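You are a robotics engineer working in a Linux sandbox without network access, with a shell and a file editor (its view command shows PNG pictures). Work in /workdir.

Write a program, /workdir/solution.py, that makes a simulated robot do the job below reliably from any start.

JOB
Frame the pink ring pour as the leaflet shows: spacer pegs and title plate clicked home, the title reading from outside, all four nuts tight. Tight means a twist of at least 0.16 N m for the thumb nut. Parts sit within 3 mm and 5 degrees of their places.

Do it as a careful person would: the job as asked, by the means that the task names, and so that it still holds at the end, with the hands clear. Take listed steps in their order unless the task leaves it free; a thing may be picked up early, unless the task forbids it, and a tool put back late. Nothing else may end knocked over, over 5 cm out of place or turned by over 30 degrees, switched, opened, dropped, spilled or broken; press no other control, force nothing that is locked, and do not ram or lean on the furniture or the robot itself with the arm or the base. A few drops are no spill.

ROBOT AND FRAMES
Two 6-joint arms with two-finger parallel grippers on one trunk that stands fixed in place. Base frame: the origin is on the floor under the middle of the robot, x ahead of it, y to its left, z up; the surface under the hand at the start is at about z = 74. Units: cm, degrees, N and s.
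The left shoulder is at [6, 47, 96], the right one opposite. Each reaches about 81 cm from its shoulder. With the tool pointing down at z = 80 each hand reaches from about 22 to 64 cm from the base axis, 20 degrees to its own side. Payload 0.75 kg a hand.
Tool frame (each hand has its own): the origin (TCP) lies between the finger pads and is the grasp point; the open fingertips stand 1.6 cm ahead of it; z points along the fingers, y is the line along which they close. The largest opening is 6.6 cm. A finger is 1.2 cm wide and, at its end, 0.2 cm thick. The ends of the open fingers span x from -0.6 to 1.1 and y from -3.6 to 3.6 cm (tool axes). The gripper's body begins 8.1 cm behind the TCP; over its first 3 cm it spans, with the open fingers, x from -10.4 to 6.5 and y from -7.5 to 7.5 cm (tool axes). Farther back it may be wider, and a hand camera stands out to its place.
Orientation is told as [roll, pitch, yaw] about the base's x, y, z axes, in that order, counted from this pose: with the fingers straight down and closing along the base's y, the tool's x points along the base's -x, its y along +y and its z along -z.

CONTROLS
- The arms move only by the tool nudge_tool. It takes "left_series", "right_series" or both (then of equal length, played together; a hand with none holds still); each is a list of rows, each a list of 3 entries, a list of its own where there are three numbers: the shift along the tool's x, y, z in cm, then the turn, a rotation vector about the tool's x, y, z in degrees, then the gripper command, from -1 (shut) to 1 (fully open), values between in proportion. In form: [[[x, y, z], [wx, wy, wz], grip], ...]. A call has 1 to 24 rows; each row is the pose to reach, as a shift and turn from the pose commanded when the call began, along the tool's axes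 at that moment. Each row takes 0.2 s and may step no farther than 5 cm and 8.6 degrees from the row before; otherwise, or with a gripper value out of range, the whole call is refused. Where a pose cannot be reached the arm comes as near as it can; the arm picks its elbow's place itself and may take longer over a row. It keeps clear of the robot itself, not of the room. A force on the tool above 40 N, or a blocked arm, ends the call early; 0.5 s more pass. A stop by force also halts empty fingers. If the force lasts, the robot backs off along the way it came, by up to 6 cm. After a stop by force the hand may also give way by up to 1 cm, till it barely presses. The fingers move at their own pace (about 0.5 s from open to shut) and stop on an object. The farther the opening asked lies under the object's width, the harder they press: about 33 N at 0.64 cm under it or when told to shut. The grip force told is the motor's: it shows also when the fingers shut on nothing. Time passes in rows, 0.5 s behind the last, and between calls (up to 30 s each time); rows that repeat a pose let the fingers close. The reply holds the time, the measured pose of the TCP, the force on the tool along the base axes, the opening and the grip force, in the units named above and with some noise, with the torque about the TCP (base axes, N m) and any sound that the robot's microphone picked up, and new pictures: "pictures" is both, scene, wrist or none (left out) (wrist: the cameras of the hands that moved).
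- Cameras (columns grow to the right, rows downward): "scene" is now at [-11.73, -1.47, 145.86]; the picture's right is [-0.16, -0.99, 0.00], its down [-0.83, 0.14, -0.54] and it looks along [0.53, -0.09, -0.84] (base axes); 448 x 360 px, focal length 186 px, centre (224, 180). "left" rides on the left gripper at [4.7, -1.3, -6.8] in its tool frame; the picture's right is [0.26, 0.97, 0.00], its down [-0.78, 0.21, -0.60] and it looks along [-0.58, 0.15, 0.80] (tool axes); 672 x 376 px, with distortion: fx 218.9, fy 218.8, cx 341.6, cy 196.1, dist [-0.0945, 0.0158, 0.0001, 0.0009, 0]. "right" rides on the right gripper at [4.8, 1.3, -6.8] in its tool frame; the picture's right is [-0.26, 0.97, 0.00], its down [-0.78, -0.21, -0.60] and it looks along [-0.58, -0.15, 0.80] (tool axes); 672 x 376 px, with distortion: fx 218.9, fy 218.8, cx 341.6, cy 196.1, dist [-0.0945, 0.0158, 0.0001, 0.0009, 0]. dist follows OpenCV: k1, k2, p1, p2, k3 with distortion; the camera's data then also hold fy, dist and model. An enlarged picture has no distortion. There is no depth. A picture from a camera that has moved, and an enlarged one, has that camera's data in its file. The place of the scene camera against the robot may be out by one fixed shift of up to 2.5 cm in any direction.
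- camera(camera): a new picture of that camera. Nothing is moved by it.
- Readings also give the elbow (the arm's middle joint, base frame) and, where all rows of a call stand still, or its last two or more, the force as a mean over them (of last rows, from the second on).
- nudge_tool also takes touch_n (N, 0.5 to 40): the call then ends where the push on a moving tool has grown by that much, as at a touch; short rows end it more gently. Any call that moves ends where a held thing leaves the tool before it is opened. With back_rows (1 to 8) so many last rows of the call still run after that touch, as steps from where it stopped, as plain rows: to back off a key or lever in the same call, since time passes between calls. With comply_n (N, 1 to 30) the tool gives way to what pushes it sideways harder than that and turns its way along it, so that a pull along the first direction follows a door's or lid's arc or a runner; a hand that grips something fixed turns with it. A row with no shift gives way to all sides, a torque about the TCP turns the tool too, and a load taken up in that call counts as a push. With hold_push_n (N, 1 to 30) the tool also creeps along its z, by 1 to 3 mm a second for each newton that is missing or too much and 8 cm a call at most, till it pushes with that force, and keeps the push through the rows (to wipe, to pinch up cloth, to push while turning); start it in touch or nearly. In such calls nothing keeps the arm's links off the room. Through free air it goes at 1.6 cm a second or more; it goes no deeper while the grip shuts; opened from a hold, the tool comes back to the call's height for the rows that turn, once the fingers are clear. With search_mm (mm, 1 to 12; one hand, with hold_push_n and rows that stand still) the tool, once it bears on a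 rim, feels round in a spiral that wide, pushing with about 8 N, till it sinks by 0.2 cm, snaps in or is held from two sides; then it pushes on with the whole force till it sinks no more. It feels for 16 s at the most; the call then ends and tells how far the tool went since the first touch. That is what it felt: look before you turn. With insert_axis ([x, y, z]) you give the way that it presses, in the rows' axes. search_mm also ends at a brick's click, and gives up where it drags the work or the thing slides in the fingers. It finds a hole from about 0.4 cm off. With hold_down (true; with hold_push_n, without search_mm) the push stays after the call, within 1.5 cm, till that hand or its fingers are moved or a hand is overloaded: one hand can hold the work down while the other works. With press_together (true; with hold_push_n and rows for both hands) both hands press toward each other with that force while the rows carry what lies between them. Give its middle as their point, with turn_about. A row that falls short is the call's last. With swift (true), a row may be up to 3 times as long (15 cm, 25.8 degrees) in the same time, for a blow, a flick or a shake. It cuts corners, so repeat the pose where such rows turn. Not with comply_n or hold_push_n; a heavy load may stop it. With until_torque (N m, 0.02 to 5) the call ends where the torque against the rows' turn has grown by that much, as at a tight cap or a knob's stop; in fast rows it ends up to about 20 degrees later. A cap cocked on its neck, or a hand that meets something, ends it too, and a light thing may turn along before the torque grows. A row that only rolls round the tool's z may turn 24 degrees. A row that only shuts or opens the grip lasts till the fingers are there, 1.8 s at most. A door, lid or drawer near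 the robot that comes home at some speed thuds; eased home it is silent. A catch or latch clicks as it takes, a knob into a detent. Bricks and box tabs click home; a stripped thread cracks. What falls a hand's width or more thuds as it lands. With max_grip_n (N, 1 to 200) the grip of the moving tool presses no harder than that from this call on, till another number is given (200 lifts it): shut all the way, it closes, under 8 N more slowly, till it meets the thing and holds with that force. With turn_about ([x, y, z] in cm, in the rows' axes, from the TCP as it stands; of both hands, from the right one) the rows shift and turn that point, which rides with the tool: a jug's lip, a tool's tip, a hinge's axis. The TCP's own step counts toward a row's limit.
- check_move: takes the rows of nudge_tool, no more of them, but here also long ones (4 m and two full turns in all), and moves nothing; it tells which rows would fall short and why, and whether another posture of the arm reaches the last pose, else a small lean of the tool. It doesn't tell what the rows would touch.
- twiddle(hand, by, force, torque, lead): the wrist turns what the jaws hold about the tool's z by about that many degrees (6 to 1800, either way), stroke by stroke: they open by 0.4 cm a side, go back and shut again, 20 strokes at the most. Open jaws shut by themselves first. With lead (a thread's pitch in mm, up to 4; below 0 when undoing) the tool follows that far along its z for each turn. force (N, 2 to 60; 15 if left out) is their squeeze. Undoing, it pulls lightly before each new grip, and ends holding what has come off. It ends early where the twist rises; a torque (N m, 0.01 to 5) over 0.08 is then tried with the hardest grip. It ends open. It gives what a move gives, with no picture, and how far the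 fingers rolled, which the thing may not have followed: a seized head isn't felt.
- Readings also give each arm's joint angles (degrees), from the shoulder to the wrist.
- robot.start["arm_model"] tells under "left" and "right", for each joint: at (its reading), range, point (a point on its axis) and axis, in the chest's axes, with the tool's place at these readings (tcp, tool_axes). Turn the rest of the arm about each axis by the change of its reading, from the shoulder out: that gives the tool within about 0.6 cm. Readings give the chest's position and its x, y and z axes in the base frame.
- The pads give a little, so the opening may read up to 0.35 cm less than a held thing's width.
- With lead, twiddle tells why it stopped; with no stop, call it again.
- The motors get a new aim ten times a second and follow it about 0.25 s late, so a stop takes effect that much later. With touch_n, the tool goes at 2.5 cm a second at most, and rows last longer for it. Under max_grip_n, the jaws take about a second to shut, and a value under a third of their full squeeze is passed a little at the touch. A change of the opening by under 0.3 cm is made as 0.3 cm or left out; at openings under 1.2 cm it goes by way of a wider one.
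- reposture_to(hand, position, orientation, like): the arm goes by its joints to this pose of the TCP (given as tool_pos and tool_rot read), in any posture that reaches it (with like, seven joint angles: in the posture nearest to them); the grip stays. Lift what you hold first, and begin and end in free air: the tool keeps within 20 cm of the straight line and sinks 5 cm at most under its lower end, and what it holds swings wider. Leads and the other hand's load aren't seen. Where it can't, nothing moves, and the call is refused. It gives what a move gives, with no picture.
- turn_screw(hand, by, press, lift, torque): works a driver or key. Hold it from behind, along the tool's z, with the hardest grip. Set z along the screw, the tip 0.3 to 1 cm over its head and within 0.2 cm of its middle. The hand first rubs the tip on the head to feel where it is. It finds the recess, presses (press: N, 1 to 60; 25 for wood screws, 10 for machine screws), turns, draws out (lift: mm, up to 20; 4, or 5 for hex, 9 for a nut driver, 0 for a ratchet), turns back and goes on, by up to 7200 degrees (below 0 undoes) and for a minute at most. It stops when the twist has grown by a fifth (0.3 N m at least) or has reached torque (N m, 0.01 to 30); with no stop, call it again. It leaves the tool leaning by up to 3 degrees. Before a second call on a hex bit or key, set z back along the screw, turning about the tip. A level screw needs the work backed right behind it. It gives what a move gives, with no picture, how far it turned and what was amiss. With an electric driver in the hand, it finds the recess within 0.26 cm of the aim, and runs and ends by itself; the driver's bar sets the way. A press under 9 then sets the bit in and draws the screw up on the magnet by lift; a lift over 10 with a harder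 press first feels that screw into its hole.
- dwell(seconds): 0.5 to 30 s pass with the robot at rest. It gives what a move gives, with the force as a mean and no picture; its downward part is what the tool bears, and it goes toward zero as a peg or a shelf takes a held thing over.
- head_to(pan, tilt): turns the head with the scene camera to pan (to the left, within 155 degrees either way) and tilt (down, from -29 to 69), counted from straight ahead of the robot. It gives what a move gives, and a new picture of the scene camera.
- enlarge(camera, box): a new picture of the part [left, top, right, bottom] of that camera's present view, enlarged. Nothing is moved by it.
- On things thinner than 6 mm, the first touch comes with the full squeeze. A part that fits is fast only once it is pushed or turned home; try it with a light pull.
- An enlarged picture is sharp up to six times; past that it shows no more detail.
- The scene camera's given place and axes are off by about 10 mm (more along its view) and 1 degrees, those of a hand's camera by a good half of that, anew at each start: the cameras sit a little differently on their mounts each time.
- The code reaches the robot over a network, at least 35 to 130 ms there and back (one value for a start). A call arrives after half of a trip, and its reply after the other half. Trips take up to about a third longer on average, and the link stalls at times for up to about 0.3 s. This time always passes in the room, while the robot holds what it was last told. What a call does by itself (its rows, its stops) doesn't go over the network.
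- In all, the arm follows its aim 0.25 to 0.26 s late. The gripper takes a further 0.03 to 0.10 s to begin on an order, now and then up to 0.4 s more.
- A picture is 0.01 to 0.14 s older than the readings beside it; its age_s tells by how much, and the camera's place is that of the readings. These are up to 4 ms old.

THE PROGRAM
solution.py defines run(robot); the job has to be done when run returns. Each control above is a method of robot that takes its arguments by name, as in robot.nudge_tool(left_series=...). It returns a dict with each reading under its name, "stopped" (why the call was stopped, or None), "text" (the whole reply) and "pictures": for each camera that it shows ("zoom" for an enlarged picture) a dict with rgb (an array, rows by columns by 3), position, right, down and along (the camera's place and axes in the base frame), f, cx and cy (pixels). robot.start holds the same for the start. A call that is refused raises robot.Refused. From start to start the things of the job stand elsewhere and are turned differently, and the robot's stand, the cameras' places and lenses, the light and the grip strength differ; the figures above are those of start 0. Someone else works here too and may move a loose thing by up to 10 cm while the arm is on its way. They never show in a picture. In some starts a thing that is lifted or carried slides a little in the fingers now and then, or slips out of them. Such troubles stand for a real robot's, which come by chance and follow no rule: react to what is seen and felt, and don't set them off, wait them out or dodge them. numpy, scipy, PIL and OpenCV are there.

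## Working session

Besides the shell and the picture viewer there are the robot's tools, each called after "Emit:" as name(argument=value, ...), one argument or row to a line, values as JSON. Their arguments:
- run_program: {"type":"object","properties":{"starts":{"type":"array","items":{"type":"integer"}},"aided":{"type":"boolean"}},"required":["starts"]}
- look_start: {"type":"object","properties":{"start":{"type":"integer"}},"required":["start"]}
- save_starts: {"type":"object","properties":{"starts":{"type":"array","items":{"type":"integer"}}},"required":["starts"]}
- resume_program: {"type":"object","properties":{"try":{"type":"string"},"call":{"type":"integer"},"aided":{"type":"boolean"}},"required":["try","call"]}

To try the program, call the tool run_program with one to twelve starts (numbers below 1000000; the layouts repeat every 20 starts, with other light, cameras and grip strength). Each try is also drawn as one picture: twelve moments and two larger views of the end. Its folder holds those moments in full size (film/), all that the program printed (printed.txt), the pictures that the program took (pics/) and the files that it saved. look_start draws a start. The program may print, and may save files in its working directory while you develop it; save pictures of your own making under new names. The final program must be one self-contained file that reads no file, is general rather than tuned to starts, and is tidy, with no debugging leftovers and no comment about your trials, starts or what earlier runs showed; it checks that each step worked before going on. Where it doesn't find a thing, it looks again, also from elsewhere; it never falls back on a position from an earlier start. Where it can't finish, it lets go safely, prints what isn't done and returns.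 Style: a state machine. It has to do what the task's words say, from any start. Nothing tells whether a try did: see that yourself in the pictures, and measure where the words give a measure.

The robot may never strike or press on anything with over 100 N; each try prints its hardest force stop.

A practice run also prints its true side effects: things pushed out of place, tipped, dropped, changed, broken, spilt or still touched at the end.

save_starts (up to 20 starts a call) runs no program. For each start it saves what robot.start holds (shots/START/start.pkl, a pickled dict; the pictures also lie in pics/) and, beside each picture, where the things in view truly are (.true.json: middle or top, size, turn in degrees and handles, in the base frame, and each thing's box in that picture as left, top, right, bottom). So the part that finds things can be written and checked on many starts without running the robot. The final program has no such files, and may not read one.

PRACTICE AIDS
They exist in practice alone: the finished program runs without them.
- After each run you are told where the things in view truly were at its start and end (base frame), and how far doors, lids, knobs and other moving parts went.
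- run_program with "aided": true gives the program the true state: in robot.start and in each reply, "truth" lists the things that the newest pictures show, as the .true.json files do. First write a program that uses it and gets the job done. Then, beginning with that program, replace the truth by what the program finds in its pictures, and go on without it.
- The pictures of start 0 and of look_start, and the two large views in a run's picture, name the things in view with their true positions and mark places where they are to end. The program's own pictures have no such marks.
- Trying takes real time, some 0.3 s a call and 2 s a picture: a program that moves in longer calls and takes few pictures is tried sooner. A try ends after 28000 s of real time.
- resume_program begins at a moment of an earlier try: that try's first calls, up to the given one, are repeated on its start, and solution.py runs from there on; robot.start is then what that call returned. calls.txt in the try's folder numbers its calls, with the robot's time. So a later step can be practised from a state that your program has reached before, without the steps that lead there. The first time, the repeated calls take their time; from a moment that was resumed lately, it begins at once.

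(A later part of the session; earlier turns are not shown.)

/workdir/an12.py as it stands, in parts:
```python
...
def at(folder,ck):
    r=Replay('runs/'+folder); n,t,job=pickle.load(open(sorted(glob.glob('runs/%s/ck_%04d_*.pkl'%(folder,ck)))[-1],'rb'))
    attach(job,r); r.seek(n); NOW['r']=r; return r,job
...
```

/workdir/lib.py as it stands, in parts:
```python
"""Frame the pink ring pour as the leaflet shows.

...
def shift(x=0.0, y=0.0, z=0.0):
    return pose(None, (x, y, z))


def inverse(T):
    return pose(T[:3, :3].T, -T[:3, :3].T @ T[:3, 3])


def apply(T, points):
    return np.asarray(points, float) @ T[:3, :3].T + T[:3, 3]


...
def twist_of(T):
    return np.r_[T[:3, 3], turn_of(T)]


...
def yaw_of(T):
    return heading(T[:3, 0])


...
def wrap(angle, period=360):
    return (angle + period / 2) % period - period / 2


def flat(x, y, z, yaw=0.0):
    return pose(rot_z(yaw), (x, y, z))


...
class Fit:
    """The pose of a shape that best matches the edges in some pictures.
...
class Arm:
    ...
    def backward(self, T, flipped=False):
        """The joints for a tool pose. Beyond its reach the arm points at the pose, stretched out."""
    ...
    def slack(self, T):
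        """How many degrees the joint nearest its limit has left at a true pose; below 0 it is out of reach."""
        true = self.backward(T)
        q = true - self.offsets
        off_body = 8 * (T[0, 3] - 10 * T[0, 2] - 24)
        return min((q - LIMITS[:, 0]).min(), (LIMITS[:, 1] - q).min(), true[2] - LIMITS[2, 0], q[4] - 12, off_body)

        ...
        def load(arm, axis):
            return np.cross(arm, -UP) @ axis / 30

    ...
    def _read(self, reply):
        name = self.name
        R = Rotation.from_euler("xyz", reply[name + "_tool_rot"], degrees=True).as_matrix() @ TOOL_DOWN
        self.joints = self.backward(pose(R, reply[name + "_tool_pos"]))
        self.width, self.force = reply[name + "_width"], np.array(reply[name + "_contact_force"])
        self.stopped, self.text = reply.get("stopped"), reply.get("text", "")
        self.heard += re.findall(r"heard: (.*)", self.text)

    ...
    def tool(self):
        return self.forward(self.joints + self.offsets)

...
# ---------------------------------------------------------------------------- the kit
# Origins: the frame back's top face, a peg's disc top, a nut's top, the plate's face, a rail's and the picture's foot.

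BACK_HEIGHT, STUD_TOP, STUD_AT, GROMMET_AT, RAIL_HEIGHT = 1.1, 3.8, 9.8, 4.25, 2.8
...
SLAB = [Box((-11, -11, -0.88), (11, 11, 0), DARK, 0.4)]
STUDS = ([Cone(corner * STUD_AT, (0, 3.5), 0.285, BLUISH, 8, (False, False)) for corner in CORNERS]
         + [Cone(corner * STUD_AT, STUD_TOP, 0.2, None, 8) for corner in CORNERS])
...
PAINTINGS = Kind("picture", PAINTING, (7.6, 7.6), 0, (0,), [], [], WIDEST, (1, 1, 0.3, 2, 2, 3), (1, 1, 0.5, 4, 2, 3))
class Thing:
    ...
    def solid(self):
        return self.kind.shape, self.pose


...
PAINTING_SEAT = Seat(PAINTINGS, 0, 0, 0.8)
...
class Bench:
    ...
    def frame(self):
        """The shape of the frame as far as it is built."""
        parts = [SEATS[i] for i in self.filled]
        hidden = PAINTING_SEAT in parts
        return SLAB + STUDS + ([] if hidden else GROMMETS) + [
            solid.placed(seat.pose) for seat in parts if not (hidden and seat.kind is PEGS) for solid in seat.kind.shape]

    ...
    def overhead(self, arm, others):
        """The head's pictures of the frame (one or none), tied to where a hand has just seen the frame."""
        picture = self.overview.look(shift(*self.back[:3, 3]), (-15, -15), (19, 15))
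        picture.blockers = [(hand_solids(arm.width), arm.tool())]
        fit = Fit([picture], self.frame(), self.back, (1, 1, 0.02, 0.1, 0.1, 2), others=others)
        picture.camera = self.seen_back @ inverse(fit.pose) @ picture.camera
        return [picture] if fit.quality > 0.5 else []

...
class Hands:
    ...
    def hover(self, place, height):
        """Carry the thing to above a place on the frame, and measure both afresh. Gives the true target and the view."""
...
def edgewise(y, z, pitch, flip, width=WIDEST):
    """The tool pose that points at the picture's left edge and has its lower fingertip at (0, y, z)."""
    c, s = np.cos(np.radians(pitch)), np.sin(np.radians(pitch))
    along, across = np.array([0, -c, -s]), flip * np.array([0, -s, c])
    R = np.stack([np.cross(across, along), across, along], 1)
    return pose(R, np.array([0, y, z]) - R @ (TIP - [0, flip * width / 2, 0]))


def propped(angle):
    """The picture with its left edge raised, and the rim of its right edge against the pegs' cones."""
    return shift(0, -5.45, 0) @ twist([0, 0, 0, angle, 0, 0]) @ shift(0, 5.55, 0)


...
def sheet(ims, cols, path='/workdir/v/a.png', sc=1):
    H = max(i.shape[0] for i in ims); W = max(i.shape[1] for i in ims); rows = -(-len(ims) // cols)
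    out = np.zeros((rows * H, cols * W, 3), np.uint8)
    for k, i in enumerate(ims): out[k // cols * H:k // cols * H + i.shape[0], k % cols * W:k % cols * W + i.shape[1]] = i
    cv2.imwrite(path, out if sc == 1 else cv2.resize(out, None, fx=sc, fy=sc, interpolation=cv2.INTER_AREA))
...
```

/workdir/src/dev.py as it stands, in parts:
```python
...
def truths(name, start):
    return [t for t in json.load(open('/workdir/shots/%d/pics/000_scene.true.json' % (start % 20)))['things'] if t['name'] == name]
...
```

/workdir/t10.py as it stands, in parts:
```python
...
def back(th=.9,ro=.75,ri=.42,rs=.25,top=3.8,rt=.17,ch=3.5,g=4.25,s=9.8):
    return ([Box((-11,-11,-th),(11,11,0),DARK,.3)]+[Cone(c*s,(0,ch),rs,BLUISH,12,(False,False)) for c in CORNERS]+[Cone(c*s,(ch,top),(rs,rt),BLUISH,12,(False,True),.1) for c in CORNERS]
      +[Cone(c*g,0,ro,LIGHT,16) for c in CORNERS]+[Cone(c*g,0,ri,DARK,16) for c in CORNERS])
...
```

View /workdir/v/a.png

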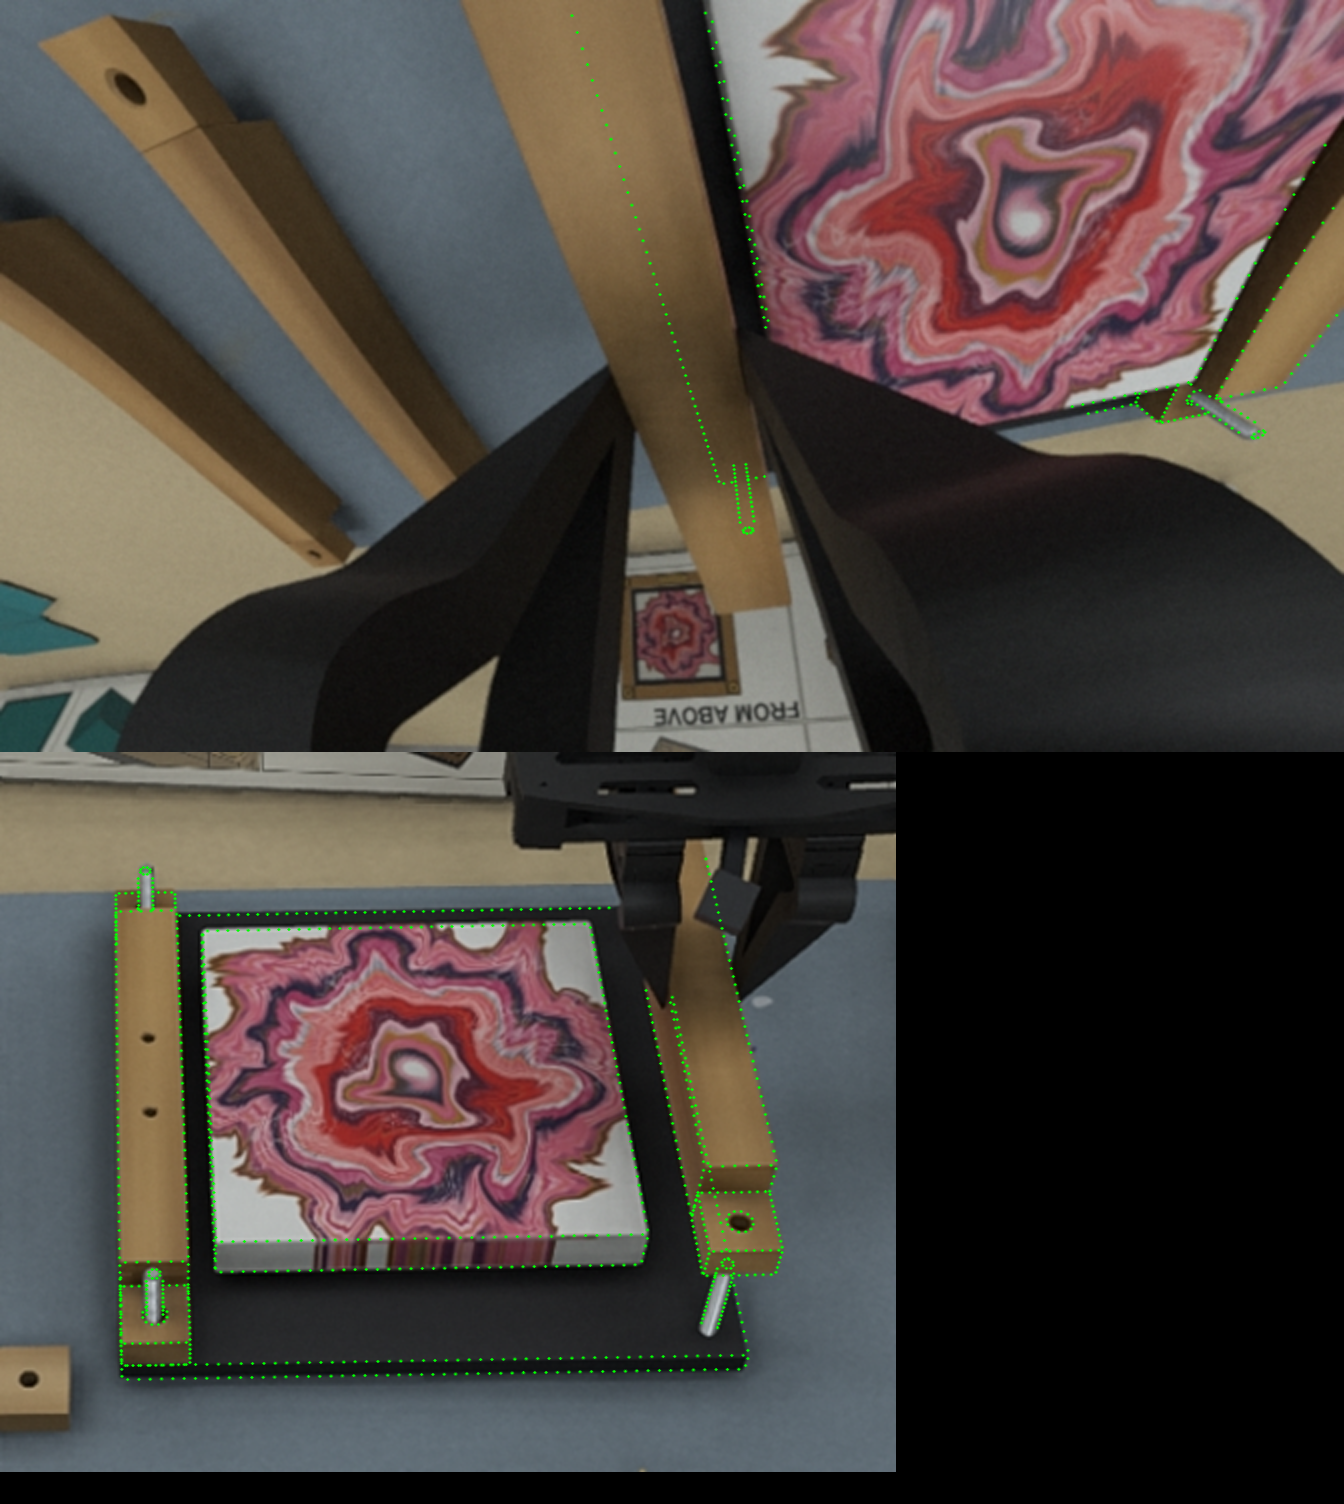

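```bash
cd /workdir && cat > an17.py <<'E'
from an12 import *
import io,contextlib
def ends(folder,ck):
    r,job=at(folder,ck); h,b=job.hands,job.bench
    if h.thing is None or h.thing.kind.small or h.thing.kind is PAINTINGS: return
    lap=h.thing.kind.shape[1].low[2]
    with contextlib.redirect_stdout(io.StringIO()):
        try: target,view=h.hover(job.place,STUD_TOP-lap+1.3)
        except BaseException as e: print('x',e); return
    a=h.arm; out=[]
    nxt=min(int(f.split('ck_')[1][:4]) for f in glob.glob('runs/%s/ck_*'%folder) if int(f.split('ck_')[1][:4])>ck)
    for n,name,k,e in r.log:
        if r.n<n<=nxt and name=='nudge_tool':
            a._read(e); T=inverse(target)@a.tool()@h.held
            p=apply(T,[(-9.8,0,lap),(9.8,0,lap)]); out.append((n,p,a.force[2]))
    top=STUD_TOP
    k=next((i for i,(n,p,f) in enumerate(out) if p[:,2].mean()<top-0.03 or f>7),len(out)-1)
    print(folder,ck,h.thing.kind.name,a.name,'hold %.1f'%h.held[0,3],'yaw %.0f'%yaw_of(target),'OK' if out[-1][1][:,2].mean()<top-1 else 'MISS')
    for n,p,f in out[max(k-1,0):k+1]: print('      ',n,p[0]-[-9.8,0,0],p[1]-[9.8,0,0],'Fz',f)
for s in (0,2,6,8):
    folder='034_start%d'%s
    for f in sorted(glob.glob('runs/%s/ck_*_insert.pkl'%folder)): ends(folder,int(f.split('ck_')[1][:4]))
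E
python3 an17.py 2>&1 | cut -c1-150
```

```text
034_start0 281 drilled rail right hold 0.1 yaw 90 MISS
       292 [0.   0.02 3.88] [0.   0.05 3.93] Fz 0.7
       293 [ 0.04 -0.11  3.13] [ 0.04 -0.05  3.15] Fz 2.0
034_start0 334 lower rail right hold 0.3 yaw -0 MISS
       343 [-0.03 -0.02  3.95] [-0.03 -0.03  3.89] Fz 0.4
       344 [-0.02  0.04  3.8 ] [-0.02  0.03  3.78] Fz 10.4
034_start0 344 lower rail right hold 0.3 yaw -0 MISS
       351 [-0.02 -0.07  3.82] [-0.02 -0.03  3.78] Fz 1.8
       352 [ 0.01 -0.02  3.7 ] [0.01 0.02 3.73] Fz 12.3
034_start0 352 lower rail right hold 0.3 yaw -0 MISS
       359 [-0.03  0.01  3.91] [-0.03 -0.05  3.81] Fz 1.5
       360 [0.03 0.16 3.76] [0.03 0.07 3.72] Fz 13.4
034_start0 383 lower rail right hold -2.2 yaw -0 MISS
       393 [0.03 0.05 3.76] [0.03 0.01 3.86] Fz 0.4
       394 [0.14 0.15 3.54] [0.14 0.16 3.77] Fz 9.4
034_start0 394 lower rail right hold -2.2 yaw -0 MISS
       400 [ 0.02 -0.02  4.07] [ 0.02 -0.02  4.06] Fz 1.0
       401 [ 0.02 -0.01  3.57] [ 0.02 -0.01  3.48] Fz 9.2
034_start0 401 lower rail right hold -2.2 yaw -0 MISS
       407 [-0.    0.    4.11] [-0.   -0.04  4.13] Fz 1.0
       408 [0.03 0.06 3.57] [0.03 0.02 3.56] Fz 10.1
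034_start0 433 lower rail right hold 4.8 yaw -0 MISS
       439 [ 0.04 -0.03  4.16] [ 0.04 -0.01  4.17] Fz 0.4
       440 [0.19 0.05 3.79] [0.18 0.04 3.94] Fz 12.0
034_start0 440 lower rail right hold 4.9 yaw -0 MISS
       447 [-0.02  0.01  4.04] [-0.02 -0.01  3.99] Fz 0.8
       448 [0.1  0.06 3.83] [0.1  0.04 3.98] Fz 14.0
034_start0 448 lower rail right hold 5.0 yaw -0 MISS
       460 [-0.04  0.04  3.83] [-0.04  0.04  4.01] Fz 3.0
       461 [-0.    0.05  3.75] [-0.01  0.09  3.97] Fz 13.0
034_start0 484 lower rail right hold -5.8 yaw -0 MISS
       495 [ 0.03 -0.02  3.83] [ 0.03 -0.07  3.91] Fz 0.1
       496 [0.17 0.15 3.54] [0.17 0.07 3.75] Fz 10.0
034_start0 496 lower rail right hold -5.8 yaw -0 MISS
       502 [ 0.02 -0.01  4.06] [0.02 0.03 3.99] Fz 0.8
       503 [-0.01  0.04  3.17] [-0.01  0.06  3.21] Fz 1.9
034_start0 522 upper rail right hold 0.2 yaw 89 MISS
       529 [-0.02 -0.05  3.98] [-0.02 -0.06  3.98] Fz 0.2
       530 [ 0.11 -0.12  3.01] [ 0.11 -0.19  3.04] Fz 1.3
034_start0 575 upper rail right hold -5.8 yaw 2 MISS
       585 [ 0.04 -0.03  3.91] [ 0.04 -0.02  3.99] Fz 0.5
       586 [0.14 0.06 3.16] [0.14 0.08 3.31] Fz 1.7
034_start2 255 drilled rail right hold 0.1 yaw 89 MISS
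       263 [0.01 0.05 4.08] [0.01 0.07 4.09] Fz 0.1
       264 [ 0.19 -0.09  3.74] [ 0.19 -0.07  3.91] Fz 11.5
034_start2 264 drilled rail right hold 0.1 yaw 89 MISS
       275 [-0.01  0.02  3.87] [-0.01  0.05  3.79] Fz -0.1
       276 [ 0.14 -0.12  3.55] [ 0.14 -0.09  3.6 ] Fz 10.0
034_start2 276 drilled rail right hold 0.1 yaw 89 MISS
       283 [0.02 0.04 4.02] [0.02 0.05 4.04] Fz 1.3
       284 [0.1  0.07 3.68] [0.1  0.13 3.7 ] Fz 9.9
034_start2 306 drilled rail right hold -2.3 yaw -91 MISS
       311 [-0.01  0.    4.11] [-0.01  0.02  4.17] Fz 1.4
       312 [-0.16  0.16  3.56] [-0.16  0.18  3.55] Fz 9.8
034_start2 312 drilled rail right hold -2.3 yaw -91 MISS
       322 [0.   0.02 3.91] [0.   0.03 3.98] Fz -0.4
       323 [-0.05  0.06  3.1 ] [-0.05  0.07  3.1 ] Fz 1.1
034_start6 474 drilled rail right hold -2.2 yaw 90 MISS
       480 [ 0.07 -0.17  4.23] [ 0.07 -0.23  4.43] Fz 1.0
       481 [-0.03  0.14  3.71] [-0.03  0.2   3.76] Fz 1.1
034_start6 578 lower rail right hold -2.1 yaw 14 MISS
       588 [-0.08  0.01  3.97] [-0.08 -0.01  3.88] Fz 3.7
       589 [-0.03  0.01  3.95] [-0.03 -0.01  3.93] Fz 8.3
034_start6 590 lower rail right hold -2.0 yaw 15 MISS
       595 [ 0.01 -0.02  4.14] [ 0.01 -0.05  4.06] Fz -3.5
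       596 [0.17 0.1  3.95] [0.17 0.06 4.05] Fz 9.8
034_start6 596 lower rail right hold -1.9 yaw 15 MISS
       601 [ 0.04 -0.02  4.07] [ 0.04 -0.01  4.08] Fz -1.3
       602 [0.25 0.06 3.84] [0.25 0.13 4.03] Fz 11.4
034_start6 625 lower rail right hold -5.6 yaw 14 MISS
       631 [-0.05 -0.07  4.07] [-0.05 -0.02  4.03] Fz -0.3
       632 [-0.09  0.    3.09] [-0.09 -0.07  3.01] Fz 1.0
034_start6 658 upper rail right hold 0.3 yaw 104 MISS
       666 [-0.03  0.04  3.98] [-0.03  0.03  3.93] Fz 0.8
       667 [0.08 0.   3.21] [0.08 0.01 3.23] Fz 3.3
034_start6 709 upper rail right hold 0.3 yaw 4 MISS
       719 [-0.08 -0.02  3.85] [-0.08  0.04  3.72] Fz 1.4
       720 [-0.08 -0.04  3.83] [-0.08  0.02  3.7 ] Fz 0.3
034_start8 228 drilled rail right hold -2.3 yaw 90 MISS
       236 [-0.06  0.17  3.78] [-0.06  0.23  3.83] Fz -0.2
       237 [0.05 0.1  3.66] [0.05 0.15 3.74] Fz -0.6
034_start8 286 lower rail right hold -2.2 yaw 1 MISS
       293 [-0.03  0.01  4.13] [-0.03 -0.01  4.01] Fz 0.8
       294 [-0.08  0.03  3.27] [-0.08 -0.01  3.14] Fz 1.1
034_start8 329 upper rail right hold -2.2 yaw 91 MISS
       338 [0.01 0.1  3.79] [0.01 0.02 3.82] Fz 1.6
       339 [0.08 0.03 3.12] [ 0.08 -0.05  3.15] Fz 1.1
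034_start8 364 upper rail left hold -4.3 yaw -89 OK
       369 [ 0.05 -0.03  4.1 ] [ 0.05 -0.04  4.13] Fz 0.6
       370 [ 0.11 -0.02  3.03] [0.11 0.02 3.23] Fz 3.3
034_start8 380 upper rail left hold -4.1 yaw -89 MISS
       389 [0.01 0.01 4.01] [ 0.01 -0.04  4.12] Fz -2.4
       390 [0.07 0.09 2.84] [0.07 0.12 2.98] Fz 1.1
034_start8 411 upper rail left hold -2.1 yaw -89 MISS
       424 [ 0.01 -0.01  3.85] [0.01 0.07 3.85] Fz 0.2
       425 [ 0.07 -0.01  3.56] [0.07 0.08 3.59] Fz 11.2
034_start8 425 upper rail left hold -2.1 yaw -89 OK
       434 [0.02 0.03 3.89] [0.02 0.03 3.86] Fz -0.4
       435 [-0.12  0.05  2.85] [-0.12  0.04  2.81] Fz 1.2
034_start8 444 upper rail left hold -1.9 yaw -90 MISS
       458 [ 0.06 -0.05  4.04] [ 0.06 -0.01  4.2 ] Fz 0.0
       459 [ 0.07 -0.    2.78] [0.07 0.09 2.9 ] Fz 1.8
034_start8 503 upper rail right hold -2.2 yaw 2 MISS
       509 [ 0.03 -0.03  4.06] [0.03 0.   4.25] Fz 1.3
       510 [ 0.   -0.03  3.1 ] [ 0.   -0.02  3.28] Fz 0.2
```

```bash
cd /workdir && cat > an18.py <<'E'
from an12 import *
import io,contextlib
def ends(folder,ck):
    r,job=at(folder,ck); h,b=job.hands,job.bench
    if h.thing is None or h.thing.kind.small or h.thing.kind is PAINTINGS: return
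    lap=h.thing.kind.shape[1].low[2]; prior=h.held.copy()
    with contextlib.redirect_stdout(io.StringIO()):
        try: target,view=h.hover(job.place,STUD_TOP-lap+1.3)
        except BaseException as e: print('x',e); return
        r.i-=1; r.n-=1; head=b.overhead(h.arm,[h.thing.solid()])
    if not head: return
    head=head[0]; a=h.arm; out=[]
    nxt=min(int(f.split('ck_')[1][:4]) for f in glob.glob('runs/%s/ck_*'%folder) if int(f.split('ck_')[1][:4])>ck)
    for n,name,k,e in r.log:
        if r.n<n<=nxt and name=='nudge_tool':
            a._read(e); T=inverse(target)@a.tool()@h.held
            p=apply(T,[(-9.8,0,lap),(9.8,0,lap)]); out.append((n,p,a.force[2]))
    low=min(p[:,2].mean() for n,p,f in out)
    others=[h.thing.solid()]; fr=(1,1,.005,.01,.01,2)
    def rel(T): 
        D=T@inverse(b.seen_back); return np.r_[(apply(D,target[:3,3])-target[:3,3])[:2],yaw_of(D)]
    st=Fit([head],STUDS,b.seen_back,fr,(4,3,2,2),others+[(b.frame()[9:],b.back)])
    sl=Fit([head],SLAB,b.seen_back,fr,(4,3,2,2),others+[(b.frame()[1:],b.back)])
    ra=Fit([head],h.thing.kind.shape,h.thing.pose,fr,(4,3,2,2))
    print(folder[4:],ck,h.thing.kind.name[:5],'yaw %4.0f'%yaw_of(target),'low %5.2f'%low,'studs',rel(st.pose),'%.2f'%st.quality,'slab',rel(sl.pose),'rail',np.r_[(ra.pose-h.thing.pose)[:2,3],wrap(yaw_of(ra.pose)-yaw_of(h.thing.pose))],'z %.2f'%(b.seen_back[2,3]-b.back[2,3]),'dheld',twist_of(inverse(prior)@h.held)[:3])
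for s in (0,2,6,8):
    folder='034_start%d'%s
    for f in sorted(glob.glob('runs/%s/ck_*_insert.pkl'%folder)): ends(folder,int(f.split('ck_')[1][:4]))
E
python3 an18.py 2>&1 | cut -c1-200
```

```text
start0 281 drill yaw   90 low -0.32 studs [ 0.19 -0.04 -0.06] 0.35 slab [-0.01  0.   -0.08] rail [-0.    0.   -0.02] z 0.05 dheld [ 0.19  0.08 -0.25]
start0 334 lower yaw   -0 low  3.79 studs [ 0.06  0.06 -0.02] 0.72 slab [-0.08 -0.01 -0.44] rail [-0.   -0.01  0.02] z -0.05 dheld [-0.08 -0.01  0.05]
start0 344 lower yaw   -0 low  3.72 studs [ 0.05  0.07 -0.01] 0.72 slab [-0.08 -0.01 -0.45] rail [-0.   -0.01  0.03] z -0.03 dheld [-0.01 -0.01 -0.01]
start0 352 lower yaw   -0 low  3.74 studs [ 0.07  0.07 -0.  ] 0.73 slab [-0.09 -0.01 -0.46] rail [-0.   -0.01 -0.02] z -0.03 dheld [ 0.   -0.02 -0.01]
start0 383 lower yaw   -0 low  3.65 studs [0.09 0.07 0.02] 0.71 slab [-0.08 -0.01 -0.45] rail [-0.01 -0.03 -0.19] z -0.04 dheld [-0.04 -0.06 -0.03]
start0 394 lower yaw   -0 low  3.53 studs [0.1  0.07 0.05] 0.67 slab [-0.06 -0.   -0.4 ] rail [-0.01 -0.04 -0.2 ] z -0.04 dheld [-0.02 -0.03 -0.01]
start0 401 lower yaw   -0 low  3.57 studs [0.12 0.06 0.09] 0.76 slab [-0.06 -0.01 -0.39] rail [-0.01 -0.04 -0.18] z -0.02 dheld [0.01 0.   0.03]
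start0 433 lower yaw   -0 low  3.86 studs [0.1  0.06 0.09] 0.70 slab [-0.07 -0.01 -0.41] rail [-0.   -0.01 -0.02] z -0.06 dheld [-0.17 -0.04  0.06]
start0 440 lower yaw   -0 low  3.90 studs [0.09 0.07 0.07] 0.67 slab [-0.08 -0.01 -0.42] rail [ 0.   -0.   -0.01] z -0.05 dheld [-0.06 -0.01  0.1 ]
start0 448 lower yaw   -0 low  3.86 studs [0.08 0.06 0.03] 0.70 slab [-0.08 -0.01 -0.43] rail [-0.   -0.01 -0.05] z -0.04 dheld [-0.08 -0.01  0.1 ]
start0 484 lower yaw   -0 low  3.65 studs [0.1  0.06 0.04] 0.71 slab [-0.07 -0.01 -0.41] rail [-0.02 -0.11 -0.53] z 0.02 dheld [ 0.01 -0.02  0.04]
start0 496 lower yaw   -0 low  0.07 studs [0.1  0.06 0.07] 0.81 slab [-0.07 -0.01 -0.39] rail [-0.01 -0.13 -0.33] z 0.05 dheld [ 0.   -0.01  0.02]
start0 522 upper yaw   89 low  1.35 studs [-0.05  0.03 -0.12] 0.34 slab [ 0.01  0.08 -0.06] rail [-0.01 -0.    0.05] z 0.04 dheld [ 0.04 -0.02 -0.15]
start0 575 upper yaw    2 low  1.15 studs [0.1  0.02 0.36] 0.68 slab [ 0.02 -0.04  0.11] rail [-0.01 -0.21 -0.52] z 0.05 dheld [ 0.   -0.01 -0.02]
start2 255 drill yaw   89 low  3.82 studs [ 0.   -0.01 -0.1 ] 0.30 slab [0.   0.   0.02] rail [-0.    0.   -0.03] z -0.06 dheld [ 0.01 -0.01  0.  ]
start2 264 drill yaw   89 low  3.57 studs [0.12 0.   0.09] 0.34 slab [-0.   -0.    0.01] rail [-0.   -0.   -0.03] z -0.02 dheld [ 0.02 -0.02 -0.13]
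start2 276 drill yaw   89 low  3.69 studs [ 0.02 -0.01 -0.07] 0.33 slab [0.   0.   0.01] rail [-0.    0.   -0.05] z -0.05 dheld [ 0.05 -0.    0.13]
start2 306 drill yaw  -91 low  3.55 studs [-0.03 -0.01  0.02] 0.52 slab [ 0.    0.   -0.01] rail [-0.01 -0.   -0.02] z 0.03 dheld [ 0.05 -0.06 -0.01]
start2 312 drill yaw  -91 low -0.28 studs [-0.04 -0.02  0.21] 0.53 slab [-0.    0.   -0.01] rail [-0.01  0.   -0.  ] z 0.05 dheld [-0.01 -0.01 -0.01]
start6 474 drill yaw   90 low  0.03 studs [-0.02 -0.01 -0.17] 0.72 slab [ 0.    0.   -0.01] rail [-0.01  0.   -0.03] z 0.04 dheld [-0.13  0.01 -0.  ]
start6 578 lower yaw   14 low  3.87 studs [-0.   -0.08 -0.15] 0.83 slab [-0. -0. -0.] rail [-0.01  0.    0.12] z 0.01 dheld [-0.18 -0.03  0.17]
start6 590 lower yaw   15 low  4.00 studs [-0.03 -0.07 -0.2 ] 0.81 slab [-0.   -0.   -0.01] rail [-0.01  0.01  0.2 ] z 0.00 dheld [-0.07  0.01 -0.09]
start6 596 lower yaw   15 low  3.94 studs [-0.03 -0.07 -0.19] 0.76 slab [-0.   -0.   -0.01] rail [-0.01  0.02  0.21] z 0.02 dheld [-0.07  0.01 -0.09]
start6 625 lower yaw   14 low -0.14 studs [-0.03 -0.07 -0.19] 0.75 slab [-0.   -0.   -0.01] rail [ 0.01 -0.01  0.09] z 0.08 dheld [-0.09  0.    0.41]
start6 658 upper yaw  104 low  1.40 studs [ 0.19 -0.01  0.18] 0.52 slab [-0.03 -0.   -0.05] rail [ 0.01 -0.   -0.02] z -0.06 dheld [-0.13 -0.13  0.24]
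start6 709 upper yaw    4 low  1.42 studs [-0.01 -0.01 -0.2 ] 0.81 slab [ 0.02  0.   -0.12] rail [0.01 0.02 0.22] z 0.03 dheld [-0.04 -0.12  0.17]
start8 228 drill yaw   90 low -0.29 studs [-0.12  0.01 -0.32] 0.46 slab [ 0.    0.   -0.01] rail [-0.01  0.   -0.02] z 0.09 dheld [-0.03 -0.14 -0.13]
start8 286 lower yaw    1 low  0.02 studs [ 0.03  0.04 -0.  ] 0.90 slab [-0.01  0.03 -0.12] rail [ 0.   -0.03 -0.16] z -0.02 dheld [-0.04  0.02 -0.05]
start8 329 upper yaw   91 low  1.42 studs [0.03 0.03 0.24] 0.59 slab [0.01 0.06 0.  ] rail [ 0.   -0.01  0.03] z 0.06 dheld [-0.08 -0.1  -0.08]
start8 364 upper yaw  -89 low  2.19 studs [ 0.01  0.   -0.04] 0.63 slab [-0.01  0.01  0.06] rail [-0.01  0.04 -0.03] z 0.07 dheld [ 0.09  0.02 -0.18]
start8 380 upper yaw  -89 low  0.93 studs [ 0.02 -0.   -0.  ] 0.56 slab [-0.01  0.01  0.01] rail [-0.01 -0.01 -0.14] z 0.07 dheld [-0.26  0.   -0.18]
start8 411 upper yaw  -89 low  3.57 studs [ 0.05  0.04 -0.08] 0.58 slab [-0.01  0.03 -0.01] rail [-0.   -0.   -0.02] z 0.05 dheld [-0.03 -0.01 -0.05]
start8 425 upper yaw  -89 low  2.16 studs [ 0.03  0.05 -0.09] 0.57 slab [-0.01  0.04 -0.05] rail [-0.01 -0.01 -0.05] z 0.03 dheld [ 0.    0.02 -0.05]
start8 444 upper yaw  -90 low  1.38 studs [ 0.07  0.03 -0.07] 0.55 slab [-0.01  0.02 -0.01] rail [ 0.    0.01 -0.03] z 0.02 dheld [-0.18  0.01  0.02]
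start8 503 upper yaw    2 low  1.06 studs [-0.02  0.01 -0.12] 0.89 slab [-0.01  0.03 -0.08] rail [ 0.01 -0.06 -0.25] z -0.05 dheld [-0.1  -0.01  0.05]
```

```bash
cd /workdir && ls runs/034_start0/f_*held* | tr '\n' ' '; python3 - <<'E'
from lib import *
import glob
fs=['runs/034_start0/f_0610_held0.jpg','runs/034_start0/f_0806_held0.jpg','runs/034_start0/f_1061_held0.jpg','runs/034_start0/f_1411_held0.jpg']
ims=[cv2.imread(f) for f in fs]
sheet(ims,2)
E
```

```text
runs/034_start0/f_0072_held0.jpg runs/034_start0/f_0098_held0.jpg runs/034_start0/f_0133_held0.jpg runs/034_start0/f_0153_held0.jpg runs/034_start0/f_0182_held0.jpg runs/034_start0/f_0202_held0.jpg runs/034_start0/f_0239_held0.jpg runs/034_start0/f_0239_held1.jpg runs/034_start0/f_0284_held0.jpg runs/034_start0/f_0284_held1.jpg runs/034_start0/f_0337_held0.jpg runs/034_start0/f_0337_held1.jpg runs/034_start0/f_0347_held0.jpg runs/034_start0/f_0347_held1.jpg runs/034_start0/f_0355_held0.jpg runs/034_start0/f_0355_held1.jpg runs/034_start0/f_0364_held0.jpg runs/034_start0/f_0386_held0.jpg runs/034_start0/f_0386_held1.jpg runs/034_start0/f_0397_held0.jpg runs/034_start0/f_0397_held1.jpg runs/034_start0/f_0404_held0.jpg runs/034_start0/f_0404_held1.jpg runs/034_start0/f_0412_held0.jpg runs/034_start0/f_0436_held0.jpg runs/034_start0/f_0436_held1.jpg runs/034_start0/f_0443_held0.jpg runs/034_start0/f_0443_held1.jpg runs/034_start0/f_0451_held0.jpg runs/034_start0/f_0451_held1.jpg runs/034_start0/f_0465_held0.jpg runs/034_start0/f_0487_held0.jpg runs/034_start0/f_0487_held1.jpg runs/034_start0/f_0499_held0.jpg runs/034_start0/f_0499_held1.jpg runs/034_start0/f_0525_held0.jpg runs/034_start0/f_0525_held1.jpg runs/034_start0/f_0578_held0.jpg runs/034_start0/f_0578_held1.jpg runs/034_start0/f_0610_held0.jpg runs/034_start0/f_0667_held0.jpg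 runs/034_start0/f_0806_held0.jpg runs/034_start0/f_0969_held0.jpg runs/034_start0/f_1061_held0.jpg runs/034_start0/f_1228_held0.jpg runs/034_start0/f_1294_held0.jpg runs/034_start0/f_1342_held0.jpg runs/034_start0/f_1365_held0.jpg runs/034_start0/f_1391_held0.jpg runs/034_start0/f_1411_held0.jpg 
```

View /workdir/v/a.png

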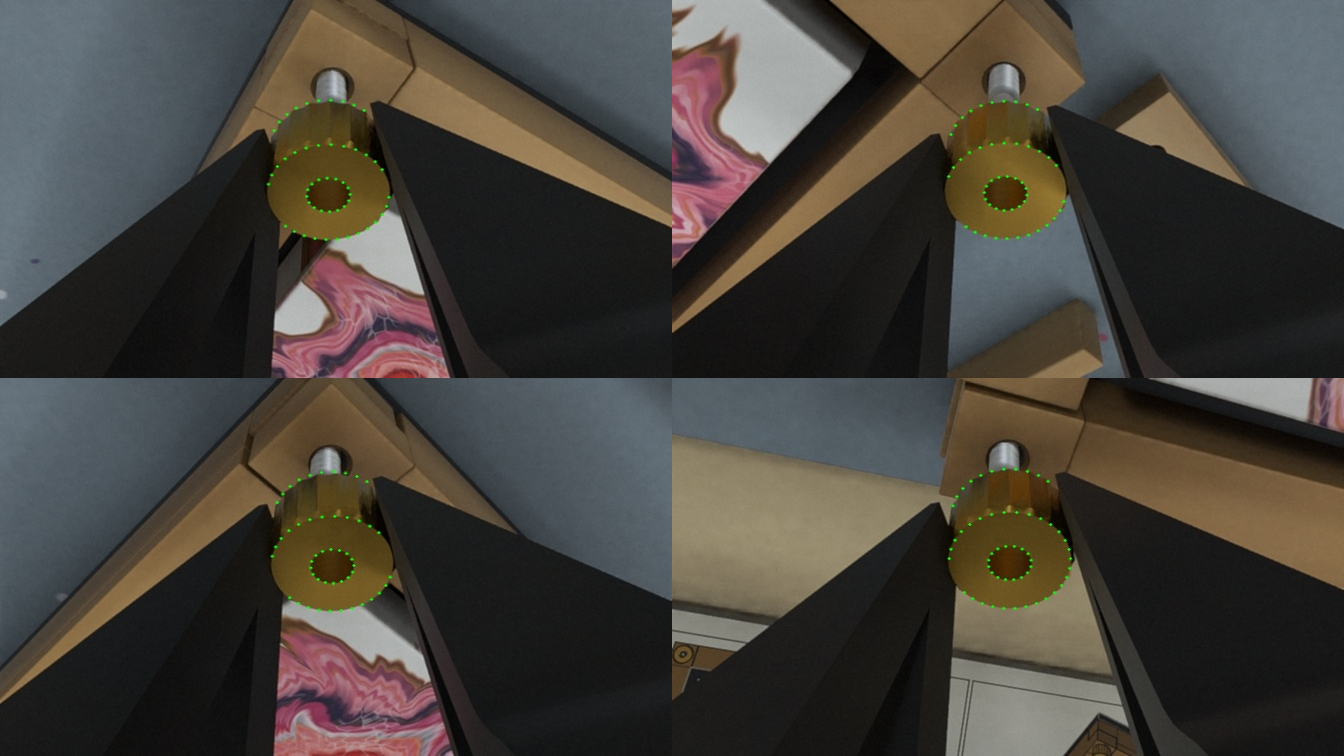

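```bash
cd /workdir && cat > an19.py <<'E'
from an12 import *
r,job=at('034_start0',53); a=job.arms[0]; a.offsets[:]=0
for s in range(20):
    fb=truths('frame back',s)[0]; p=truths('pink ring pour',s)[0]
    back=flat(*fb['centre'][:2],75.7,fb['yaw']+90); place=back@PAINTING_SEAT.pose
    T=flat(*p['centre'][:2],77.0,wrap(p['yaw']+90,90))
    row=[]
    for flip in (1,-1):
        held=inverse(edgewise(4.85,0.9,0,flip,0))
        path=[T@edgewise(9.8,1.6,21,flip),T@edgewise(5.2,-.9,20,flip),shift(z=4.4)@place@propped(19)@inverse(held),place@propped(19)@inverse(held)]+[place@edgewise(y,z,pi,flip) for y,z,pi in ((6.2,-.3,23),(7.2,-.4,26),(8.6,-.3,33),(9.6,6.2,33))]
        row.append('sl '+str(np.array([a.slack(x) for x in path]).round().astype(int))+' j6 '+str(np.array([a.backward(x)[5] for x in path])[[0,3,6,7]].round().astype(int)))
    print(s,fb['centre'][:2],*row)
E
python3 an19.py; grep -B3 -A8 "out of reach" runs/034_start0/out.txt | head -40 | cut -c1-260; grep "body" runs/034_start6/out.txt | head -3 | cut -c1-400
```

```text
0 [46.8, -11.0] sl [22 17 13  8  8  9  9  1] j6 [131 146 161 169] sl [22 16 13  7  7  9 11 20] j6 [-48 -33 -18 -10]
1 [45.8, 10.3] sl [21 18 29 22 22 24 27 27] j6 [127 124 133 143] sl [20 18 29 22 22 23 27 36] j6 [-52 -55 -46 -37]
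2 [46.8, -6.0] sl [23 18 18 13 13 14 17  9] j6 [129 139 152 161] sl [22 18 18 12 12 14 16 25] j6 [-50 -40 -27 -19]
3 [46.8, -6.0] sl [23 18 18 13 13 14 17  9] j6 [129 139 152 161] sl [22 18 18 12 12 14 16 25] j6 [-50 -40 -27 -19]
4 [51.1, -10.6] sl [17 12  7  1  2  3  0 -6] j6 [138 156 170 176] sl [16 11  6  0  1  2  5 13] j6 [-41 -22  -9  -3]
5 [51.8, 4.0] sl [15 12 19 13 13 14 17 14] j6 [137 139 149 156] sl [14 11 18 12 12 14 17 25] j6 [-42 -40 -30 -23]
6 [51.3, -8.1] sl [17 12 10  4  4  6  5 -2] j6 [137 152 165 172] sl [16 12  9  3  3  5  8 16] j6 [-42 -27 -13  -7]
7 [46.8, -6.0] sl [23 18 18 13 13 14 17  9] j6 [130 139 152 161] sl [22 17 18 12 12 14 16 25] j6 [-50 -40 -27 -19]
8 [46.8, 4.0] sl [22 18 25 19 19 20 23 21] j6 [128 130 140 149] sl [21 18 25 18 18 20 23 32] j6 [-51 -50 -39 -30]
9 [46.8, -6.0] sl [23 18 18 13 13 14 17  9] j6 [129 139 152 161] sl [22 18 18 12 12 14 16 25] j6 [-50 -40 -27 -19]
10 [46.8, -11.0] sl [22 17 13  8  8  9  9  1] j6 [131 146 161 169] sl [22 17 13  7  7  9 11 20] j6 [-48 -33 -18 -10]
11 [46.8, 4.0] sl [21 18 25 19 19 20 23 21] j6 [129 130 140 149] sl [21 17 25 18 18 20 23 32] j6 [-51 -50 -39 -30]
12 [46.0, 3.0] sl [22 18 25 19 19 20 23 21] j6 [128 130 140 149] sl [21 18 25 18 18 20 23 32] j6 [-51 -49 -39 -30]
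13 [46.8, -11.0] sl [22 17 13  8  8  9  9  1] j6 [131 146 161 169] sl [22 17 13  7  7  9 11 20] j6 [-48 -33 -18 -10]
14 [46.8, 4.0] sl [21 18 25 19 19 20 23 21] j6 [129 130 140 149] sl [21 17 25 18 18 20 23 32] j6 [-51 -50 -39 -30]
15 [51.8, 4.0] sl [15 12 19 13 13 14 17 14] j6 [137 139 149 156] sl [14 11 18 12 12 14 17 25] j6 [-43 -40 -30 -23]
16 [46.8, -6.0] sl [23 18 18 13 13 14 17  9] j6 [129 139 152 161] sl [22 18 18 12 12 14 16 25] j6 [-50 -40 -27 -19]
17 [46.8, -6.0] sl [23 18 18 13 13 14 17  9] j6 [130 139 152 161] sl [22 17 18 12 12 14 16 25] j6 [-50 -40 -27 -19]
18 [51.8, 9.0] sl [13 11 21 15 15 17 20 18] j6 [137 136 145 152] sl [12 10 21 15 15 16 19 28] j6 [-42 -44 -35 -27]
19 [46.8, 4.0] sl [21 18 25 19 19 20 23 21] j6 [129 130 140 149] sl [21 17 25 18 18 20 23 32] j6 [-51 -50 -39 -30]
  lineup 1.12 #250 tip [47.03 -7.68 81.81] miss [ 0.01 -0.13 -0.28] rot [0.47 0.22 0.11] F [-2.1  1.7  0.9] w 1.73
    bring #251 h 0.00 -> 0.09 F [-2.9  3.2  2.6]
== #261 406s verify
    #262 406s nudge_tool: left hand out of reach, approached as far as the arm can: row 1 (row 1: joint 6 at its end (1 is at the shoulder); short by 1.0 cm and 0.0 degrees)
verify: the left arm was stopped: out of reach
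== #262 406s recover
== #263 407s verify
    #264 408s nudge_tool: left hand out of reach, approached as far as the arm can: row 2 (row 2: joint 6 at its end (1 is at the shoulder); short by 2.8 cm and 1.0 degrees)
verify: the left arm was stopped: out of reach
== #264 408s recover
== #265 409s verify
    #266 410s nudge_tool: left hand out of reach, approached as far as the arm can: row 2 (row 2: joint 6 at its end (1 is at the shoulder); short by 2.7 cm and 1.0 degrees)
verify: the left arm was stopped: out of reach
== #266 410s recover
== #267 411s verify
    #268 412s nudge_tool: left hand out of reach, approached as far as the arm can: row 2 (row 2: joint 6 at its end (1 is at the shoulder); short by 2.6 cm and 1.0 degrees)
verify: the left arm was stopped: out of reach
== #268 412s recover
== #269 413s verify
  frame #273 q 0.91 [ 46.74 -11.41  75.56  -0.59   0.02] 0.0s
  examine picture #273 q 1.00 [ 46.74 -11.38  76.36  -0.24   0.56] (was [ 46.74 -11.41  76.36  -0.59   0.02]) 0.0s
  measured #273 picture [-0.    0.03  0.    0.34  0.55] fast False
== #273 427s choose
  plan 0.2s back [ 46.74 -11.41  75.61  -0.59   0.  ] seat 5 stay True
== #273 427s take
    #129 215s nudge_tool: left hand out of reach, approached as far as the arm can: row 4 (row 4: the arm would meet the robot's body; short by 1.2 cm and 1.0 degrees)
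    #140 238s nudge_tool: left hand out of reach, approached as far as the arm can: row 4 (row 4: the arm would meet the robot's body; short by 1.3 cm and 1.0 degrees)
    #206 345s nudge_tool: left hand out of reach, approached as far as the arm can: row 4 (row 4: the arm would meet the robot's body; short by 1.3 cm and 1.0 degrees)
```

```bash
cd /workdir && cat > an19.py <<'E'
from an12 import *
r,job=at('034_start0',53); a=job.arms[0]; a.offsets[:]=0
for s in (4,6,0,18):
    fb=truths('frame back',s)[0]; p=truths('pink ring pour',s)[0]
    back=flat(*fb['centre'][:2],75.7,fb['yaw']+90); place=back@PAINTING_SEAT.pose
    T=flat(*p['centre'][:2],77.0,wrap(p['yaw']+90,90))
    for flip in (-1,):
        held=inverse(edgewise(4.85,0.9,0,flip,0))
        path=[T@edgewise(9.8,1.6,21,flip),T@edgewise(5.2,-.9,20,flip),shift(z=4.4)@place@propped(19)@inverse(held),place@propped(19)@inverse(held)]+[place@edgewise(y,z,pi,flip) for y,z,pi in ((6.2,-.3,23),(7.2,-.4,26),(8.6,-.3,33),(9.6,6.2,33))]
        for x in path: print(s,a.backward(x))
for s in (0,2,6,8):
    r,job=at('034_start%d'%s,[int(f.split('ck_')[1][:4]) for f in sorted(glob.glob('runs/034_start%d/ck_*survey*'%s))][0]); print([a.offsets for a in job.arms])
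E
python3 an19.py; grep -A12 "take_painting" runs/034_start6/out.txt | cut -c1-200; python3 - <<'E'
import pickle
s=pickle.load(open('/workdir/shots/0/start.pkl','rb'))
print([ (j['range']) for j in s['arm_model']['left']['joints']] if 'joints' in s['arm_model']['left'] else s['arm_model']['left'])
E
```

```text
4 [  6.3   50.62  83.75  78.75  71.11 -41.32]
4 [ 11.43  55.55  80.05  83.42  68.   -42.3 ]
4 [ 36.11  61.03  54.88  86.31  49.94 -18.32]
4 [ 36.11  66.69  52.42  89.    49.81 -22.49]
4 [ 35.88  66.41  53.22  84.41  48.54 -19.97]
4 [ 35.57  64.72  54.96  80.52  47.83 -17.54]
4 [35.78 62.21 55.49 69.51 46.58 -8.55]
4 [34.94 53.61 59.41 65.5  49.08 -3.11]
6 [  3.33  50.74  83.46  76.77  73.22 -41.63]
6 [  8.49  55.36  80.5   81.51  70.   -42.86]
6 [ 33.88  58.13  60.94  87.92  51.77 -22.51]
6 [ 33.88  63.76  58.73  90.62  51.72 -26.87]
6 [ 33.64  63.55  59.38  86.22  50.18 -24.53]
6 [ 33.31  61.96  60.88  82.37  49.27 -22.11]
6 [ 33.53  59.41  61.41  71.76  47.4  -13.46]
6 [32.65 50.92 64.81 67.38 49.91 -7.46]
0 [  7.4   45.44  95.67  81.92  69.24 -48.26]
0 [ 12.95  50.56  92.04  87.48  66.44 -49.79]
0 [ 39.21  54.36  68.85  94.3   47.28 -28.08]
0 [ 39.21  60.04  66.87  97.66  47.67 -33.06]
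0 [ 38.97  59.85  67.51  93.26  45.79 -30.45]
0 [ 38.65  58.27  68.94  89.21  44.59 -27.62]
0 [ 38.87  55.68  69.36  77.59  41.96 -17.57]
0 [ 38.01  46.99  72.67  71.76  44.09 -10.23]
18 [-16.23  54.59  74.88  63.72  88.49 -42.15]
18 [-11.38  56.86  76.99  67.85  84.07 -44.71]
18 [ 16.32  46.28  86.11  86.14  65.43 -38.81]
18 [ 16.32  52.3   84.39  88.11  65.22 -43.52]
18 [ 16.    52.33  84.58  84.73  62.7  -42.35]
18 [ 15.57  50.97  85.34  81.57  61.08 -40.52]
18 [ 15.86  48.03  86.04  73.96  57.08 -34.58]
18 [ 14.7   39.46  87.7   69.36  60.09 -27.21]
[array([ 0.37,  0.04, -0.15,  0.62, -1.09, -2.73]), array([-0.43,  0.04,  0.33, -0.77,  0.82,  2.91])]
[array([ 1.18, -0.1 ,  0.24, -1.47, -2.11,  3.78]), array([-0.41,  0.1 , -0.11, -0.57,  1.52, -2.05])]
[array([ 0.42, -0.16, -0.19, -1.08,  0.24,  0.87]), array([-0.83, -0.31,  0.01,  2.47,  0.14,  1.83])]
[array([-0.72, -0.11,  0.05,  2.45, -0.27,  1.67]), array([ 0.21,  0.15,  0.23, -1.99,  0.46,  0.08])]
== #421 736s take_painting
  examine picture #424 q 0.97 [54.24 15.42 77.12  0.07  0.14] (was [54.24 15.51 77.1  -0.06  0.03]) 0.0s
== #436 770s insert
  frame #438 q 0.93 [51.26 -8.01 75.89  0.08  0.37] 0.0s
  held #439 [  0.2   -0.87   6.22 -90.39  -0.41  -1.44] w 1.73
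    bring #440 h 4.30 -> 4.18 F [ 9.4 -4.7 -5.2]
  lineup 1.09 #445 tip [51.15 -4.15 81.96] miss [-0.04  0.02  0.35] rot [-0.54 -0.54  0.06] F [-7.3  4.6  2.9] w 1.73
    bring #446 h 0.00 -> 0.34 F [-4.2  4.4  1.8]
== #456 796s verify
    #457 797s nudge_tool: left hand out of reach, approached as far as the arm can: row 2 (row 2: joint 6 at its end (1 is at the shoulder); short by 2.1 cm and 0.0 degrees)
verify: the left arm was stopped: out of reach
== #457 797s recover
== #458 798s verify
{'at': [55.99, 36.44, 0.0, 47.85, 0.03, 97.03, 55.63], 'range': [[-175.0, 175.0], [-104.0, 70.0], [0.0, 0.0], [2.0, 178.0], [-175.0, 175.0], [-105.0, 126.0], [-175.0, 175.0]], 'point': [[6.0, 47.0, -4.81], [6.0, 47.0, 0.0], [6.0, 47.0, 0.0], [18.65, 28.26, 20.6], [29.78, 11.76, 22.59], [35.34, 3.51, 23.59], [35.2, 3.71, 13.12]], 'axis': [[0.0, 0.0, -1.0], [0.829, 0.5593, 0.0], [0.0, 0.0, 0.0], [0.829, 0.5593, 0.0], [-0.5565, 0.8248, -0.0996], [0.829, 0.5593, -0.0005], [0.0132, -0.0187, 0.9997]], 'slides': [False, False, False, False, False, False, False], 'tcp': [35.08, 3.89, 3.62], 'tool_axes': [[-0.9999, 0.0054, 0.0126], [0.0056, 0.9998, 0.0187], [-0.0124, 0.0187, -0.9997]]}
```

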